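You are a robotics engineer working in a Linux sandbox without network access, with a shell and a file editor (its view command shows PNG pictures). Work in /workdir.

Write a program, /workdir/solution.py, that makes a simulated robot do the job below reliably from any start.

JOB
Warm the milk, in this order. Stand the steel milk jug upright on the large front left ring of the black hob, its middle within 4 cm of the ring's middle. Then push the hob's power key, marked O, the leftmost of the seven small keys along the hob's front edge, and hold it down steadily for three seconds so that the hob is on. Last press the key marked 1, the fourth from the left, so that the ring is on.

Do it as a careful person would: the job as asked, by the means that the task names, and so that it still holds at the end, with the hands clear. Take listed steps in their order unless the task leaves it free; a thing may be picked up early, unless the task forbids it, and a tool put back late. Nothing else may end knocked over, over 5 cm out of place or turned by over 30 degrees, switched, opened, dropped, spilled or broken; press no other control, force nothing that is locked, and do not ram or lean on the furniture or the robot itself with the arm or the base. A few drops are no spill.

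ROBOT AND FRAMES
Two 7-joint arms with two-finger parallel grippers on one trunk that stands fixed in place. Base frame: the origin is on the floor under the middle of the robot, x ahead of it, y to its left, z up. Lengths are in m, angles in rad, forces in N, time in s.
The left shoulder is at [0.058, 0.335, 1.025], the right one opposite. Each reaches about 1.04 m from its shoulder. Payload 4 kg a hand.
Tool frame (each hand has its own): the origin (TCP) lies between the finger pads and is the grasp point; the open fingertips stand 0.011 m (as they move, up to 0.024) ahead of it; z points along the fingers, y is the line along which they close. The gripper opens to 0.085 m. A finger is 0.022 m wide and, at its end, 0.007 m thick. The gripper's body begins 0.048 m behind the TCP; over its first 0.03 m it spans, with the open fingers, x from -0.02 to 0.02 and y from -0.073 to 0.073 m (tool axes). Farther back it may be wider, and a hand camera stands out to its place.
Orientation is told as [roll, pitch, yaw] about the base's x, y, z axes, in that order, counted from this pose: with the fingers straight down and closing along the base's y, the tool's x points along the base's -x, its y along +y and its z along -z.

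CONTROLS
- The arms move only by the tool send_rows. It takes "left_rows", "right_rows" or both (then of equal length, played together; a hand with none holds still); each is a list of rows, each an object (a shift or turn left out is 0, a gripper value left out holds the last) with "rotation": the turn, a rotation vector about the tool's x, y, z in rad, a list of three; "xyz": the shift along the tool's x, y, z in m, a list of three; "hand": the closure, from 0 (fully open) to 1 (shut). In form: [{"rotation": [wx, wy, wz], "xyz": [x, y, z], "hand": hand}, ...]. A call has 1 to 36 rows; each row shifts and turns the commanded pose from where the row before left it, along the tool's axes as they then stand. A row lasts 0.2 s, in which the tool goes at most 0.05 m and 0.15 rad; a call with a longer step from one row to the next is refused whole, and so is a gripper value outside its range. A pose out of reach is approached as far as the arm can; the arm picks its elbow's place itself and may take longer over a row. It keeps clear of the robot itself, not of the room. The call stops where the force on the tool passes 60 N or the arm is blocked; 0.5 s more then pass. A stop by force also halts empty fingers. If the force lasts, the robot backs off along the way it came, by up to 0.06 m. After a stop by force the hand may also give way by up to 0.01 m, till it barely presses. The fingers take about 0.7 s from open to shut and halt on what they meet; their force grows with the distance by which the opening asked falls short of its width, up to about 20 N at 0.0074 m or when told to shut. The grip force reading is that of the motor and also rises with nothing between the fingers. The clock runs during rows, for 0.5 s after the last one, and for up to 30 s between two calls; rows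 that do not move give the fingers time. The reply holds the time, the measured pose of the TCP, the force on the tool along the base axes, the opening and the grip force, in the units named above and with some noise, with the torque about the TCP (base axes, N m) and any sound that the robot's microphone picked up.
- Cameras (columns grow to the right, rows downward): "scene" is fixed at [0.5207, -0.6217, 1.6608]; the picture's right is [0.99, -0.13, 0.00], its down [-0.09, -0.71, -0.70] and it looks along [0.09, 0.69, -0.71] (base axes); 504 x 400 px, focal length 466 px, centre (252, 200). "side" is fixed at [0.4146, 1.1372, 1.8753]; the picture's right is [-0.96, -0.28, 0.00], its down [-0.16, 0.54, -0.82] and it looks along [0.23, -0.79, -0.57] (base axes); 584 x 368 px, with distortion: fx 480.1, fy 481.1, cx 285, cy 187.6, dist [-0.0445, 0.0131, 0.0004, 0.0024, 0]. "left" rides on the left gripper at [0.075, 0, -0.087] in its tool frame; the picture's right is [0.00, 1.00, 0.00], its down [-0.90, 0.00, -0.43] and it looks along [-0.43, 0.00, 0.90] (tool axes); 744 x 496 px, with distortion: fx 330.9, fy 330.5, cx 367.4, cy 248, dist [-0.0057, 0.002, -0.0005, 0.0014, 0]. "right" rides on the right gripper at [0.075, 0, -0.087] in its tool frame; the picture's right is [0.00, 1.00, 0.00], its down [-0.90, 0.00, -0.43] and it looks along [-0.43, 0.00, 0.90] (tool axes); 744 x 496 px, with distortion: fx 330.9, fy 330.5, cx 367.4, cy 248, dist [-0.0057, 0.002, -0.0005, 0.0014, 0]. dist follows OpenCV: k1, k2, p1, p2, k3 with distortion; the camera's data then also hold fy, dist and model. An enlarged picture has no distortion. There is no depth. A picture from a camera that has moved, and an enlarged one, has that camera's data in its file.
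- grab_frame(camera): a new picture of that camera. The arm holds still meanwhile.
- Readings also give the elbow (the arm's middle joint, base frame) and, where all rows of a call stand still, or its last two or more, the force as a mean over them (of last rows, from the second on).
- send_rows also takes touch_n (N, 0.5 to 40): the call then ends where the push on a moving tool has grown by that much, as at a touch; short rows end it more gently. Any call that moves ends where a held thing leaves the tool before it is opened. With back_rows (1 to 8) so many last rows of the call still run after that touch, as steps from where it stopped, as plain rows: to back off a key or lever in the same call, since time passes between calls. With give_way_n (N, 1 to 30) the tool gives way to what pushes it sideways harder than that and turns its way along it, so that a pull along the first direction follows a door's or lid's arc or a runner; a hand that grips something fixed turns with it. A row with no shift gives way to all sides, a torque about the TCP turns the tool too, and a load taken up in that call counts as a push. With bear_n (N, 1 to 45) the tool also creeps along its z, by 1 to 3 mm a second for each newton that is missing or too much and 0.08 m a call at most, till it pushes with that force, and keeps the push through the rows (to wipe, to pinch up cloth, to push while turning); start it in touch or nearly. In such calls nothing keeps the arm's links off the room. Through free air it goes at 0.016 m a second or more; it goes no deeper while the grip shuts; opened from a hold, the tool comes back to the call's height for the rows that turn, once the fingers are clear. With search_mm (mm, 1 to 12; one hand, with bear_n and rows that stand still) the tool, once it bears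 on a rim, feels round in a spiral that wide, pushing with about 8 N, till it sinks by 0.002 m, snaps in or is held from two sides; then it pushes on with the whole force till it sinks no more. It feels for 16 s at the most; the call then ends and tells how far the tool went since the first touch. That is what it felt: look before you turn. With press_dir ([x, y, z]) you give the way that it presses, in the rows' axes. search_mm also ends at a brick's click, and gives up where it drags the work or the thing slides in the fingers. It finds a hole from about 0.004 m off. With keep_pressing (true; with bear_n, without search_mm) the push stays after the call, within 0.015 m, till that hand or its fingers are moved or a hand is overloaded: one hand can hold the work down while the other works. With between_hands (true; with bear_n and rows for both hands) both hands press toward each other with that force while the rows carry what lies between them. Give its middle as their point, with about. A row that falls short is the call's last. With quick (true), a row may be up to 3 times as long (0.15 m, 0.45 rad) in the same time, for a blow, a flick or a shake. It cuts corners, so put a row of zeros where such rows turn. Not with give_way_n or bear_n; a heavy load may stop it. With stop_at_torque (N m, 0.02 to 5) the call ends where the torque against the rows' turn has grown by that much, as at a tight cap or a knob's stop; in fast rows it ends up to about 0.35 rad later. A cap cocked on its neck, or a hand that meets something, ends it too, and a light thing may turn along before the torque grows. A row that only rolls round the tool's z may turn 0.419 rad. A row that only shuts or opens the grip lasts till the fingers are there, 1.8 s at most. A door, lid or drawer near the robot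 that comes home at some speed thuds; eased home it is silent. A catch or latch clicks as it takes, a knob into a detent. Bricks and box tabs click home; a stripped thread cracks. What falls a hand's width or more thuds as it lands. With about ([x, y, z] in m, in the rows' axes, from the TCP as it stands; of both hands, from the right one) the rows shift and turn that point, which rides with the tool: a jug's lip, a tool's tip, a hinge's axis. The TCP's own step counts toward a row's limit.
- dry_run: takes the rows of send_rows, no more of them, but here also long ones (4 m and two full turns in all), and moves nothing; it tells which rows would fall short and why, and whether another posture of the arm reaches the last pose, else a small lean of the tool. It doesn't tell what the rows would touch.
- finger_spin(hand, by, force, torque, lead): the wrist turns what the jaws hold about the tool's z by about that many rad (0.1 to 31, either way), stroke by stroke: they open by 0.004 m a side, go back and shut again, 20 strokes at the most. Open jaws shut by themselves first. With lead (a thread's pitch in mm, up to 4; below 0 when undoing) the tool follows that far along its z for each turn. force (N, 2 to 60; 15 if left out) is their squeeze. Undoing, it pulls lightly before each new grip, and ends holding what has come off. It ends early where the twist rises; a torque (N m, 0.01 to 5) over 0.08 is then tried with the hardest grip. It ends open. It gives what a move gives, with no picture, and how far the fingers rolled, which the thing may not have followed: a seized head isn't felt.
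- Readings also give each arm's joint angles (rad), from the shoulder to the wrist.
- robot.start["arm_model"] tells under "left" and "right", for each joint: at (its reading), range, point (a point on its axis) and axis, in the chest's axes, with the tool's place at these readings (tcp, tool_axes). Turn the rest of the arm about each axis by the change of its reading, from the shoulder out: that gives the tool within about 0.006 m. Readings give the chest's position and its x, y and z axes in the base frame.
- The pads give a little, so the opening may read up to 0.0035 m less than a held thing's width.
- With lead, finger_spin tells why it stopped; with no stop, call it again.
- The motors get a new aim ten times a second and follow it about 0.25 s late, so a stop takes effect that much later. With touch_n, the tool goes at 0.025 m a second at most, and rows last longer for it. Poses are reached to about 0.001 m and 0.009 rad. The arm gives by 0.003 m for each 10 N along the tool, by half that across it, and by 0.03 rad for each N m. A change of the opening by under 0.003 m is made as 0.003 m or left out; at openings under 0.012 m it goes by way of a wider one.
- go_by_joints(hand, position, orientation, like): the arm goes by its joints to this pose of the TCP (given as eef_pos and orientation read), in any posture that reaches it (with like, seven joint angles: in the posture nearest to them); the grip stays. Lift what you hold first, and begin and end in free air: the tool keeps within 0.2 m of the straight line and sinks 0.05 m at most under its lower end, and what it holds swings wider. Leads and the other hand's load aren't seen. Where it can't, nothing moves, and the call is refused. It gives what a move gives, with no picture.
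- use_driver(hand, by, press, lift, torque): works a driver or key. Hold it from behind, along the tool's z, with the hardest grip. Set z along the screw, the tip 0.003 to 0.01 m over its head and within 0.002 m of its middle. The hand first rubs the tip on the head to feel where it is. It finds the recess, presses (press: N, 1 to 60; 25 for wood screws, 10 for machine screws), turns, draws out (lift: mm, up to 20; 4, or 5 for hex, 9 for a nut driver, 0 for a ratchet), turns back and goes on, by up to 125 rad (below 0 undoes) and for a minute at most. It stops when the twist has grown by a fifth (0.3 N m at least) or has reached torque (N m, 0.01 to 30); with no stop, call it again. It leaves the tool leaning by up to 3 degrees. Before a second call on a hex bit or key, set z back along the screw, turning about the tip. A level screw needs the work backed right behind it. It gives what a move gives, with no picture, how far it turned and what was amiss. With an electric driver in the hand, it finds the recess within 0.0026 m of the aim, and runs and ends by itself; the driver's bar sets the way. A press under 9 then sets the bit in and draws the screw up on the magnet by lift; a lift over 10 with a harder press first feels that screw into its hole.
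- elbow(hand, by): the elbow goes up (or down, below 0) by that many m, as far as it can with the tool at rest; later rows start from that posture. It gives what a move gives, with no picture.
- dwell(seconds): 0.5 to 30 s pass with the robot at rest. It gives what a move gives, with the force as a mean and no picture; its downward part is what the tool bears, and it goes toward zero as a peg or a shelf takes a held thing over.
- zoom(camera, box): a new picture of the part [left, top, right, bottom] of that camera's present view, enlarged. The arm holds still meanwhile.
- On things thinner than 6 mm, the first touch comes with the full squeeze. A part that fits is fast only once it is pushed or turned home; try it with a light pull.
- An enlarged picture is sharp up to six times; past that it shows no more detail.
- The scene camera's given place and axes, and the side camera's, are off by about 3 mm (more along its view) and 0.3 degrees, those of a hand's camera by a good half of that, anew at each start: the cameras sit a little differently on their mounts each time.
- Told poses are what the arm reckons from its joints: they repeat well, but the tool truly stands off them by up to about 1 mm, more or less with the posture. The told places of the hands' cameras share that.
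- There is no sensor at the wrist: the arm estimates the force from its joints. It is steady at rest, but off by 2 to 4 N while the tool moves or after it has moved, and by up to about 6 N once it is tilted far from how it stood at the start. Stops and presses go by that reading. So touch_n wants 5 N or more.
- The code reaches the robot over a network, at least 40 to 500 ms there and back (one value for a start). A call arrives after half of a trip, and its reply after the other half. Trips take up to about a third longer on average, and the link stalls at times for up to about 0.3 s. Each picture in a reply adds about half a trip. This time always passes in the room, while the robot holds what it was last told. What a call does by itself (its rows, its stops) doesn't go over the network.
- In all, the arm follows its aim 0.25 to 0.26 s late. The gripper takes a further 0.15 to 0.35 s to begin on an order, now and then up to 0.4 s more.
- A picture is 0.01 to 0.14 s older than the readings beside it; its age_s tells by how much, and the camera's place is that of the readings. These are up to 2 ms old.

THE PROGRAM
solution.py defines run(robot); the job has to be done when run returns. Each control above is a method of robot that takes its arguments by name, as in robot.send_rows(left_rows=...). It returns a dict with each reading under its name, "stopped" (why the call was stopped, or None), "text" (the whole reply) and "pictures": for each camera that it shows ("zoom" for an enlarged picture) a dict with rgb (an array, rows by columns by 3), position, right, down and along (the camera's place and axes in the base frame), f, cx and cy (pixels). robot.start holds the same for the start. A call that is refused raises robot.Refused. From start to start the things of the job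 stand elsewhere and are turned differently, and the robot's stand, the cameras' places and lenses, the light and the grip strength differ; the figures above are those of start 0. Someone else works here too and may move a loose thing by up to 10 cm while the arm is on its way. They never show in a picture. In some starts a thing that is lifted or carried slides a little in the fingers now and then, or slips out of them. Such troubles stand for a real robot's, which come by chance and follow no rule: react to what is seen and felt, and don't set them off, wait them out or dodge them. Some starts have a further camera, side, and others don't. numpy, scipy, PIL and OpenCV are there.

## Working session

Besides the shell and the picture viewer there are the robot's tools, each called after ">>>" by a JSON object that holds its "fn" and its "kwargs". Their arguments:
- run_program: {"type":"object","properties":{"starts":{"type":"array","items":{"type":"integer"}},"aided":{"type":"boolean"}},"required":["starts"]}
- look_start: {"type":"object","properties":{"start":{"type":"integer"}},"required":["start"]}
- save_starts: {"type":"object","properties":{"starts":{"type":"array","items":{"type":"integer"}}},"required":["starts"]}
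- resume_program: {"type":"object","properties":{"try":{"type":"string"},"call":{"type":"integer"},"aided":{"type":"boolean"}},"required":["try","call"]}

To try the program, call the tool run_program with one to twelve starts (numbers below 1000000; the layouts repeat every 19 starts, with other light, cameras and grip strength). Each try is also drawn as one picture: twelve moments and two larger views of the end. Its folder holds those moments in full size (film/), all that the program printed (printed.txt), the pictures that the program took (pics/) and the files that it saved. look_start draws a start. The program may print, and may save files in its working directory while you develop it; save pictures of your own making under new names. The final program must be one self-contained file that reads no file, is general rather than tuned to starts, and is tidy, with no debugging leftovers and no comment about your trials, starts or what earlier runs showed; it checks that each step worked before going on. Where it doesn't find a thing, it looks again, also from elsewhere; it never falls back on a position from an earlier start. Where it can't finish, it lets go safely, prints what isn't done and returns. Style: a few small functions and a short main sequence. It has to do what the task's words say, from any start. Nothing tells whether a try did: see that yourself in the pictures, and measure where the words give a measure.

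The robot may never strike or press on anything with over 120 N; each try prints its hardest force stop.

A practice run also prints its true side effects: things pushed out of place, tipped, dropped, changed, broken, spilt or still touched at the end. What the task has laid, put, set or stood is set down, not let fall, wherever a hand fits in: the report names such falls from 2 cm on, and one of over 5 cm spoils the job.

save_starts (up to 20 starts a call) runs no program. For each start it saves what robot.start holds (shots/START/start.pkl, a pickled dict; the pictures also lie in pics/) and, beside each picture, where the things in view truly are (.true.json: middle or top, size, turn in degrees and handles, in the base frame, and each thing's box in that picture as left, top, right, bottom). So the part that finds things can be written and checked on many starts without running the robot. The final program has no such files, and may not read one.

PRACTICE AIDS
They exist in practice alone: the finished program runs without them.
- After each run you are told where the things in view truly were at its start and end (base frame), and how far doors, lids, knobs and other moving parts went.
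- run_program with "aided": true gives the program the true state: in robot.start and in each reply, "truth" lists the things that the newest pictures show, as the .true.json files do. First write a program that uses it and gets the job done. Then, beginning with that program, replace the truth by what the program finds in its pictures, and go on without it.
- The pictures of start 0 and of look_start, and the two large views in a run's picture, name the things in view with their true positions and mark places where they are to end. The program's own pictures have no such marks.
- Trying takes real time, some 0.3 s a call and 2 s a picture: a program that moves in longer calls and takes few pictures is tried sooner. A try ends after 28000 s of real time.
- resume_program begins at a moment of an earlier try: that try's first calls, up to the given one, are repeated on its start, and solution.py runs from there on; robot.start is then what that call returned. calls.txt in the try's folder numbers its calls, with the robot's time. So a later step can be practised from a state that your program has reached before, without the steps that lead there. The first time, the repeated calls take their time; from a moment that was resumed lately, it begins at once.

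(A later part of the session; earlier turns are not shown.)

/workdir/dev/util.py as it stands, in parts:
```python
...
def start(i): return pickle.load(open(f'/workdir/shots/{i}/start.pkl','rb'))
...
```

```bash
cd /workdir/runs; cut -c1-210 008_start38/log.txt; echo; grep -v '^   ' 008_start47/log.txt | cut -c1-200; ls 008_start38/pics | head -50
```

```text
fit 8 [0.3468, 0.5306, 1.2008, 0.0] 0.93 shift [0.0001, -0.0007, 0.0038, 0.0] [0.3s]
fit 8 [0.3719, -0.2688, 1.195, 0.0] 0.93 shift [-0.0015, -0.0004, 0.0021, 0.0] [0.2s]
fit 7 [0.89, -0.116, 0.8846, -0.0022] 2.23 shift [-0.006, 0.004, 0.0066, -0.0022] [1.1s]
      right t 25.9 10 [0.6609, -0.2348, 1.1193] F [-0.9, 0.4, -1.0] w 0.0851 [0.066, 0.237, -0.225, 1.655, 0.497, 0.532, -0.609] 
fit 7 [0.892, -0.118, 0.885, -0.0038] 0.91 shift [0.002, -0.002, 0.0004, -0.0015] [0.3s]
      right t 29.2 10 [0.5323, -0.3856, 1.1653] F [-0.8, 0.3, -1.8] w 0.0851 [-0.227, -0.122, -0.087, 1.878, -0.044, 0.6, 0.045] 
spot_jug 4 [0.8535, 0.2701, 0.879] 2.25 [1.6s]
      left t 35.2 12 [0.655, 0.154, 1.1185] F [1.9, 1.6, 1.7] w 0.0851 [0.162, 0.302, -0.363, 1.574, 0.721, 0.677, -0.906] 
      left t 37.5 7 [0.6647, 0.2857, 1.1138] F [1.9, -0.1, 2.1] w 0.0851 [-0.351, 0.258, -0.529, 1.681, 0.342, 0.463, -0.272] 
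spot_jug 2 [0.8534, 0.2661, 0.879] 1.71 [0.2s]
fit 1 [0.8551, 0.2676, 0.8766, 0.0] 1.78 shift [0.0017, 0.0015, -0.0024, 0.0] [0.0s]
spot_handle 36 0.5 [0.0s]
plan_grasp left [0.0, 60.0] 0.06 room 0.0093 [0.2s]
plan_corner [-0.0383, 0.3855] [-0.02, 0.3304] [0.0s]
      left t 40.6 8 [0.7661, 0.275, 0.9885] F [2.0, 0.2, 2.9] w 0.0851 [0.271, 0.586, 0.293, 1.838, 0.403, -0.346, -0.492] 
fit 1 [0.8545, 0.2679, 0.8785, 0.6283] 0.94 shift [-0.0006, 0.0003, 0.0019, 0.0] [0.0s]
      left t 43.0 7 [0.8131, 0.2719, 0.9621] F [1.8, 0.3, 4.4] w 0.0851 [0.234, 0.709, 0.257, 1.689, 0.405, -0.319, -0.51] 
fit 1 [0.8545, 0.2679, 0.8792, 0.6283] 0.93 shift [0.0, 0.0, 0.0007, 0.0] [0.0s]
      left t 45.5 8 [0.8522, 0.269, 0.9398] F [2.6, 0.1, 4.6] w 0.0851 [0.216, 0.812, 0.241, 1.555, 0.4, -0.293, -0.515] 
fit 1 [0.8535, 0.2684, 0.8805, 0.6283] 0.97 shift [-0.001, 0.0005, 0.0013, 0.0] [0.0s]
      left t 47.6 1 [0.852, 0.2687, 0.9411] F [2.7, 0.0, 4.6] w 0.0755 [0.216, 0.81, 0.239, 1.555, 0.4, -0.293, -0.515] 
take_jug True 0.0755 [0.3s]
      left t 48.8 3 [0.8527, 0.2676, 0.9577] F [1.4, 0.2, 1.3] w 0.0755 [0.201, 0.782, 0.211, 1.541, 0.421, -0.248, -0.518] 
      left t 50.7 6 [0.871, 0.2133, 0.9584] F [1.7, 1.3, 0.4] w 0.0755 [0.209, 0.819, 0.129, 1.435, 0.452, -0.171, -0.517] 
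      left t 52.7 7 [0.8736, 0.1527, 0.9586] F [1.9, 2.4, 0.3] w 0.0755 [0.265, 0.845, 0.105, 1.382, 0.447, -0.148, -0.503] 
      left t 54.8 7 [0.8776, 0.0935, 0.9579] F [1.6, 0.4, 0.2] w 0.0755 [0.311, 0.881, 0.066, 1.297, 0.454, -0.091, -0.485] 
      left t 56.6 5 [0.8796, 0.0491, 0.9582] F [1.2, 0.8, 0.1] w 0.0755 [0.347, 0.913, 0.042, 1.227, 0.454, -0.054, -0.475] 
      left t 58.7 7 [0.8837, -0.0107, 0.9585] F [1.3, 0.7, 0.0] w 0.0755 [0.354, 0.972, -0.068, 1.089, 0.482, 0.044, -0.435] 
      left t 60.8 7 [0.8876, -0.0708, 0.959] F [2.0, 0.8, 0.2] w 0.0755 [0.394, 1.045, -0.136, 0.932, 0.492, 0.136, -0.387] 
      left t 62.5 5 [0.8887, -0.117, 0.9581] F [2.2, 0.7, 0.0] w 0.0755 [0.419, 1.117, -0.223, 0.791, 0.586, 0.216, -0.408] 
      left t 65.0 11 [0.8897, -0.1171, 0.9471] F [1.9, 0.5, 3.2] w 0.0755 [0.424, 1.131, -0.204, 0.796, 0.583, 0.194, -0.419] stopped in row 9 (left hand): the force on the tool changed by as much as was asked;
carry_jug [0.0, 0.0] 0.0755 stopped in row 9 (left hand): the force on the tool changed by as much as was asked; the commanded pose now lies on the row's line, as far along as the tool got [0.1s]
      left t 66.2 1 [0.889, -0.1166, 0.947] F [1.9, 0.9, 2.9] w 0.0851 [0.426, 1.127, -0.199, 0.803, 0.583, 0.19, -0.422] 
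      left t 69.1 11 [0.8053, -0.0717, 1.0013] F [1.7, 0.2, 2.8] w 0.0851 [0.494, 0.815, 0.002, 1.281, 0.532, -0.009, -0.529] 
      left t 71.8 10 [0.6527, -0.1158, 1.119] F [2.1, 1.2, 3.8] w 0.0851 [1.025, 0.693, 0.361, 0.935, 0.367, 0.993, -0.922] 
      left t 74.5 9 [0.7263, -0.028, 1.1321] F [1.2, 0.6, 1.6] w 0.0851 [0.436, 0.569, -0.098, 1.096, 0.082, 0.696, -0.042] 
spot_jug 2 [0.892, -0.118, 0.885] 1.59 [0.2s]
fit 1 [0.8906, -0.118, 0.8861, 0.0] 1.79 shift [-0.0014, 0.0, 0.0011, 0.0] [0.0s]
spot_handle 12 0.39 [0.0s]
      left t 79.7 20 [0.5269, 0.3925, 1.1664] F [1.9, 1.0, 2.9] w 0.0851 [0.131, -0.147, 0.237, 1.894, 0.063, 0.606, -0.037] 
      right t 81.8 1 [0.5322, -0.3853, 1.165] F [-1.7, -0.4, -1.7] w 0.0 [-0.225, -0.122, -0.089, 1.88, -0.042, 0.6, 0.042] 
      right t 85.8 17 [0.7294, -0.135, 0.9407] F [-0.5, 1.5, 0.1] w 0.0 [0.251, 0.723, -0.199, 1.283, 0.468, 0.737, -0.661] 
      right t 87.3 4 [0.7299, -0.135, 0.9177] F [-1.5, 1.4, 0.5] w 0.0 [0.255, 0.744, -0.183, 1.321, 0.478, 0.668, -0.684] 
      right t 88.8 4 [0.7297, -0.135, 0.9121] F [-7.1, -1.1, 12.2] w 0.0 [0.262, 0.747, -0.171, 1.339, 0.485, 0.642, -0.698]  heard: click
      right t 93.7 3 [0.7292, -0.1347, 0.9401] F [0.1, 2.0, -1.0] w 0.0 [0.244, 0.724, -0.204, 1.276, 0.454, 0.742, -0.637] 
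OFF right [-0.0002, 0.0002, -0.0113] 0.0109
press True [0.0s]
      right t 95.8 7 [0.7288, -0.275, 0.9411] F [-0.6, 2.1, -2.0] w 0.0 [-0.056, 0.66, -0.276, 1.41, 0.387, 0.639, -0.386] 
      right t 97.2 4 [0.7291, -0.2743, 0.9171] F [-0.9, 1.9, 0.1] w 0.0 [-0.044, 0.684, -0.25, 1.456, 0.403, 0.56, -0.412] 
      right t 98.7 4 [0.7287, -0.2746, 0.9122] F [-6.1, 0.5, 13.2] w 0.0 [-0.033, 0.684, -0.234, 1.477, 0.412, 0.524, -0.426]  heard: click
      right t 99.9 3 [0.7295, -0.2746, 0.9403] F [-0.4, 1.3, -0.8] w 0.0 [-0.051, 0.66, -0.265, 1.414, 0.38, 0.632, -0.382] 
OFF right [0.0006, 0.0003, -0.0111] 0.0057
press True [0.0s]
      right t 102.4 9 [0.6752, -0.1176, 1.0014] F [-1.5, 0.1, -1.7] w 0.0 [0.672, 0.476, 0.262, 1.71, 0.717, 0.333, -1.096] 
redness 103.0003
ring_is_on True [0.1s]
      right t 104.4 1 [0.6754, -0.1175, 1.0011] F [-1.5, 0.1, -1.6] w 0.0851 [0.672, 0.476, 0.262, 1.709, 0.717, 0.333, -1.096] 
      right t 106.2 6 [0.6528, -0.117, 1.1194] F [0.2, 0.2, -1.6] w 0.0851 [0.586, 0.309, 0.098, 1.541, 0.548, 0.653, -0.841] 
      right t 108.3 5 [0.7096, -0.165, 1.1194] F [-0.8, 0.1, 1.0] w 0.0851 [0.047, 0.379, -0.293, 1.461, 0.251, 0.543, -0.183] 
spot_jug 2 [0.888, -0.118, 0.885] 1.54 [0.2s]
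fit 1 [0.8893, -0.117, 0.8859, 0.0] 1.72 shift [0.0013, 0.001, 0.0009, 0.0] [0.0s]
spot_handle 248 0.52 [0.0s]
      right t 112.0 13 [0.531, -0.3844, 1.1638] F [-2.7, 2.0, -1.1] w 0.0851 [-0.243, -0.124, -0.101, 1.881, -0.052, 0.602, 0.047] 

fit 8 [0.4588, -0.0264, 1.1596, 0.0] 0.9 shift [-0.0004, -0.0016, 0.0012, 0.0] [0.2s]
fit 8 [0.3239, -0.4329, 1.2022, 0.0] 0.86 shift [-0.0039, 0.0011, 0.0046, 0.0] [0.2s]
fit 7 [0.6194, -0.6428, 0.8852, -0.7816] 1.93 shift [0.0034, -0.0028, -0.0048, 0.0038] [1.1s]
fit 7 [0.615, -0.6434, 0.8862, -0.7764] 0.92 shift [-0.0044, -0.0006, 0.001, 0.0052] [0.3s]
spot_jug 4 [0.8813, -0.3779, 0.8802] 2.25 [1.6s]
spot_jug 2 [0.8813, -0.3779, 0.8802] 1.5 [0.2s]
fit 1 [0.8798, -0.3776, 0.8787, 0.0] 1.79 shift [-0.0015, 0.0003, -0.0015, 0.0] [0.0s]
spot_handle 66 1.57 [0.0s]
plan_grasp right [8.0, 55.0] 0.06 room 0.0087 [0.2s]
plan_corner [0.0027, 0.3752] [0.0, 0.0] [0.0s]
fit 1 [0.8774, -0.3766, 0.8803, 1.1519] 0.95 shift [-0.0024, 0.001, 0.0016, 0.0] [0.0s]
fit 1 [0.8777, -0.3766, 0.8795, 1.1519] 0.96 shift [0.0003, 0.0, -0.0008, 0.0] [0.0s]
fit 1 [0.8772, -0.3771, 0.8802, 1.1519] 0.95 shift [-0.0005, -0.0005, 0.0007, 0.0] [0.0s]
take_jug True 0.0745 [0.3s]
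carry_jug [0.0027, 0.3752] 0.07 stopped in row 6 (right hand): the force on the tool changed by as much as was asked; the commanded pose now lies on the row's line, as far along as the tool got [0.0s]
spot_jug 2 [0.8813, -0.3779, 0.8802] 1.55 [0.2s]
fit 1 [0.8846, -0.3789, 0.8749, 0.0] 1.78 shift [0.0033, -0.001, -0.0053, 0.0] [0.0s]
spot_handle 64 1.57 [0.0s]
plan_grasp right [4.0, 55.0] 0.06 room 0.0087 [0.2s]
plan_corner [0.0071, 0.3776] [0.0, 0.0] [0.0s]
fit 1 [0.8804, -0.3779, 0.8803, 1.117] 0.95 shift [-0.0042, 0.001, 0.0054, 0.0] [0.0s]
fit 1 [0.8806, -0.3777, 0.8799, 1.117] 0.96 shift [0.0002, 0.0002, -0.0004, 0.0] [0.0s]
fit 1 [0.8786, -0.3777, 0.8816, 1.117] 0.96 shift [-0.002, 0.0, 0.0017, 0.0] [0.0s]
take_jug True 0.0752 [0.3s]
carry_jug [0.0, 0.0] 0.0752 stopped in row 9 (right hand): the force on the tool changed by as much as was asked; the commanded pose now lies on the row's line, as far along as the tool got [0.1s]
spot_jug 2 [0.6122, -0.6463, 0.8862] 1.4 [0.2s]
fit 1 [0.612, -0.6444, 0.8871, 0.0] 1.71 shift [-0.0002, 0.0019, 0.0009, 0.0] [0.0s]
spot_handle 34 1.13 [0.0s]
OFF right [-0.0002, 0.0002, -0.0065] 0.0082
press True [0.0s]
OFF right [-0.0006, -0.0005, -0.0055] 0.0046
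press True [0.0s]
redness 107.3467
ring_is_on True [0.1s]
OFF right [0.0009, 0.0129, -0.0007] 0.0591
spot_jug 2 [0.6065, -0.6406, 0.8862] 1.38 [0.1s]
fit 1 [0.6102, -0.6423, 0.8858, 0.0] 1.72 shift [0.0037, -0.0017, -0.0004, 0.0] [0.0s]
spot_handle 36 1.26 [0.0s]
OFF right [-0.056, -0.1131, -0.0356] 0.353
000_left.json
000_left.png
000_right.json
000_right.png
000_scene.json
000_scene.png
000_side.json
000_side.png
005_scene.json
005_scene.png
006_side.json
006_side.png
007_left.json
007_left.png
008_right.json
008_right.png
011_right.json
011_right.png
013_scene.json
013_scene.png
014_side.json
014_side.png
015_left.json
015_left.png
016_right.json
016_right.png
019_left.json
019_left.png
021_left.json
021_left.png
024_left.json
024_left.png
026_left.json
026_left.png
028_left.json
028_left.png
047_left.json
047_left.png
050_left.json
050_left.png
067_right.json
067_right.png
071_right.json
071_right.png
073_right.json
073_right.png
```

View /workdir/runs/008_start47/film.png

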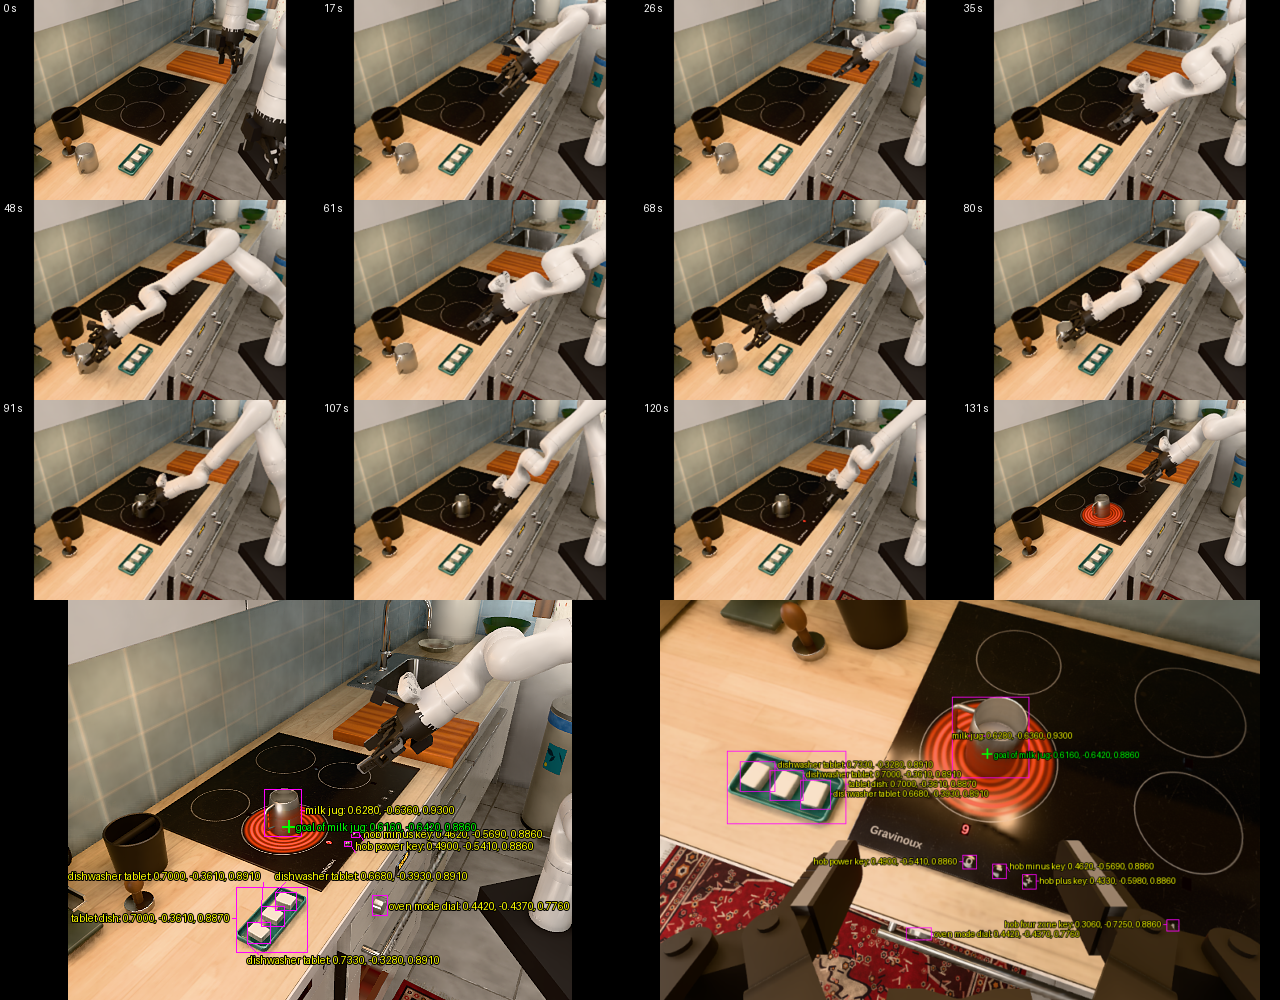

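```bash
cd /workdir/runs; grep '^   \|OFF' 008_start47/log.txt | sed 's/F \[[^]]*\] w [0-9.]* //' | cut -c1-200; python - <<'E'
import sys; sys.path.insert(0,'/workdir/dev')
from util import start
S=start(9)
for s in('left','right'): print(S['arm_model'][s]['range'])
E
```

```text
      right t 25.8 11 [0.3731, -0.5673, 1.1201] [-0.679, -0.3, -0.127, 2.155, 0.265, 0.525, -0.41] 
      right t 29.1 11 [0.5246, -0.3906, 1.1656] [-0.229, -0.138, -0.075, 1.887, -0.052, 0.613, 0.056] 
      right t 34.8 11 [0.6282, -0.2876, 1.1208] [0.131, 0.408, -0.466, 1.443, 1.0, 1.271, -1.611] 
      right t 38.0 12 [0.6937, -0.3681, 1.1142] [-0.611, 0.375, -0.768, 1.585, 0.618, 0.545, -0.475] 
      right t 41.0 8 [0.7955, -0.3845, 0.9973] [-0.4, 0.651, -0.379, 1.607, 0.853, -0.023, -0.567] 
      right t 43.2 7 [0.8377, -0.3799, 0.9677] [-0.304, 0.757, -0.286, 1.491, 0.827, -0.04, -0.567] 
      right t 45.8 8 [0.8756, -0.3769, 0.9411] [-0.3, 0.874, -0.328, 1.353, 0.843, 0.005, -0.539] 
      right t 47.9 1 [0.8757, -0.3769, 0.9416] [-0.295, 0.873, -0.321, 1.353, 0.841, 0.003, -0.543] 
      right t 50.8 3 [0.8772, -0.378, 0.9594] [-0.339, 0.866, -0.407, 1.326, 0.85, 0.072, -0.511] 
      right t 52.7 11 [0.8776, -0.3782, 0.9594] [-0.333, 0.864, -0.396, 1.33, 0.846, 0.059, -0.511] stopped in row 6 (right hand): the force on the tool changed by as much as was asked; the 
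      right t 54.7 1 [0.8768, -0.3781, 0.9584] [-0.33, 0.862, -0.387, 1.335, 0.845, 0.051, -0.515] 
      right t 57.6 11 [0.7874, -0.386, 1.0217] [-0.459, 0.614, -0.459, 1.614, 0.813, 0.023, -0.508] 
      right t 61.2 15 [0.6282, -0.2893, 1.1204] [0.714, 0.374, 0.408, 1.47, 0.646, 1.045, -1.384] 
      right t 64.5 12 [0.692, -0.368, 1.1316] [-0.129, 0.269, -0.086, 1.559, 0.047, 0.531, -0.031] 
      right t 67.7 9 [0.8001, -0.3805, 0.994] [-0.248, 0.632, -0.211, 1.613, 0.04, -0.04, 0.115] 
      right t 69.8 6 [0.8411, -0.3779, 0.968] [-0.215, 0.745, -0.192, 1.491, 0.044, -0.04, 0.12] 
      right t 72.3 8 [0.8782, -0.3779, 0.9412] [-0.188, 0.853, -0.173, 1.36, 0.038, -0.019, 0.113] 
      right t 74.3 1 [0.878, -0.3784, 0.9411] [-0.188, 0.853, -0.173, 1.361, 0.038, -0.021, 0.113] 
      right t 75.5 3 [0.8826, -0.3784, 0.9602] [-0.175, 0.833, -0.157, 1.323, 0.035, 0.037, 0.11] 
      right t 77.5 7 [0.839, -0.4218, 0.9596] [-0.257, 0.759, -0.173, 1.491, 0.038, -0.052, 0.112] 
      right t 79.8 7 [0.7958, -0.4616, 0.9595] [-0.278, 0.688, -0.119, 1.641, 0.007, -0.143, 0.089] 
      right t 81.8 7 [0.7546, -0.5051, 0.9601] [-0.365, 0.635, -0.134, 1.752, 0.017, -0.201, 0.077] 
      right t 83.2 4 [0.7305, -0.5264, 0.9604] [-0.386, 0.602, -0.112, 1.813, 0.007, -0.229, 0.073] 
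      right t 85.3 7 [0.6892, -0.5687, 0.9592] [-0.456, 0.562, -0.099, 1.904, 0.012, -0.284, 0.058] 
      right t 87.3 7 [0.6456, -0.6109, 0.9601] [-0.51, 0.522, -0.066, 1.983, -0.002, -0.321, 0.042] 
      right t 89.0 5 [0.6127, -0.6413, 0.9594] [-0.56, 0.499, -0.049, 2.033, 0.002, -0.351, 0.026] 
      right t 91.4 11 [0.6133, -0.6419, 0.9471] [-0.569, 0.531, -0.056, 2.047, 0.01, -0.403, 0.021] stopped in row 9 (right hand): the force on the tool changed by as much as was asked; the 
      right t 92.6 1 [0.6134, -0.642, 0.9473] [-0.565, 0.527, -0.052, 2.04, 0.007, -0.386, 0.023] 
      right t 95.5 11 [0.534, -0.5982, 1.0099] [-0.602, 0.236, -0.082, 2.241, 0.03, -0.293, -0.003] 
      right t 99.9 9 [0.4447, -0.4748, 1.1193] [0.796, -0.227, 0.604, 2.082, -2.178, -0.965, 1.723] 
      right t 102.0 6 [0.4495, -0.5525, 1.132] [0.88, -0.466, 0.925, 2.054, -2.189, -0.784, 2.274] 
      right t 104.3 1 [0.4495, -0.5521, 1.132] [0.878, -0.466, 0.923, 2.056, -2.187, -0.782, 2.272] 
      right t 106.9 9 [0.4862, -0.542, 0.9426] [1.916, -0.476, 1.993, 2.082, -1.972, -0.756, 1.714] 
      right t 108.4 4 [0.487, -0.5421, 0.9186] [1.972, -0.52, 2.058, 2.115, -1.862, -0.73, 1.606] 
      right t 109.8 4 [0.4873, -0.5424, 0.9118] [1.993, -0.532, 2.08, 2.129, -1.813, -0.724, 1.559]  heard: click
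      right t 114.7 3 [0.4866, -0.5418, 0.9461] [1.888, -0.489, 1.953, 2.072, -1.983, -0.777, 1.728] 
OFF right [-0.0002, 0.0002, -0.0065] 0.0082
      right t 116.7 7 [0.3886, -0.6427, 0.9424] [1.349, -0.49, 1.805, 2.175, -2.005, -0.616, 2.077] 
      right t 118.2 4 [0.3891, -0.6415, 0.9187] [1.438, -0.499, 1.929, 2.213, -1.888, -0.55, 1.965] 
      right t 119.6 4 [0.3892, -0.6417, 0.9115] [1.47, -0.504, 1.969, 2.229, -1.827, -0.532, 1.906]  heard: click
      right t 121.0 3 [0.3881, -0.6424, 0.9471] [1.332, -0.478, 1.794, 2.168, -2.044, -0.613, 2.112] 
OFF right [-0.0006, -0.0005, -0.0055] 0.0046
      right t 123.4 9 [0.4608, -0.4917, 1.0037] [1.822, -0.106, 1.838, 2.337, -1.728, -0.599, 1.241] 
      right t 125.3 1 [0.4607, -0.4916, 1.0037] [1.82, -0.105, 1.836, 2.337, -1.728, -0.597, 1.241] 
      right t 127.5 6 [0.4443, -0.4754, 1.1201] [2.34, 0.246, 2.576, 2.082, -2.69, -0.634, 2.288] 
      right t 129.6 6 [0.4506, -0.5389, 1.1195] [2.562, 0.178, 3.081, 2.075, -3.046, -0.459, 3.044] 
OFF right [0.0009, 0.0129, -0.0007] 0.0591
      right t 131.2 8 [0.4679, -0.504, 1.1294] [2.602, 0.187, 3.039, 2.047, -3.068, -0.496, 3.065] 
OFF right [-0.056, -0.1131, -0.0356] 0.353
[[-3.05433, 3.05433], [-2.19911, 2.19911], [-3.05433, 3.05433], [0.03491, 2.53073], [-3.05433, 3.05433], [-2.04204, 2.04204], [-3.05433, 3.05433]]
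[[-3.05433, 3.05433], [-2.19911, 2.19911], [-3.05433, 3.05433], [0.03491, 2.53073], [-3.05433, 3.05433], [-2.04204, 2.04204], [-3.05433, 3.05433]]
```

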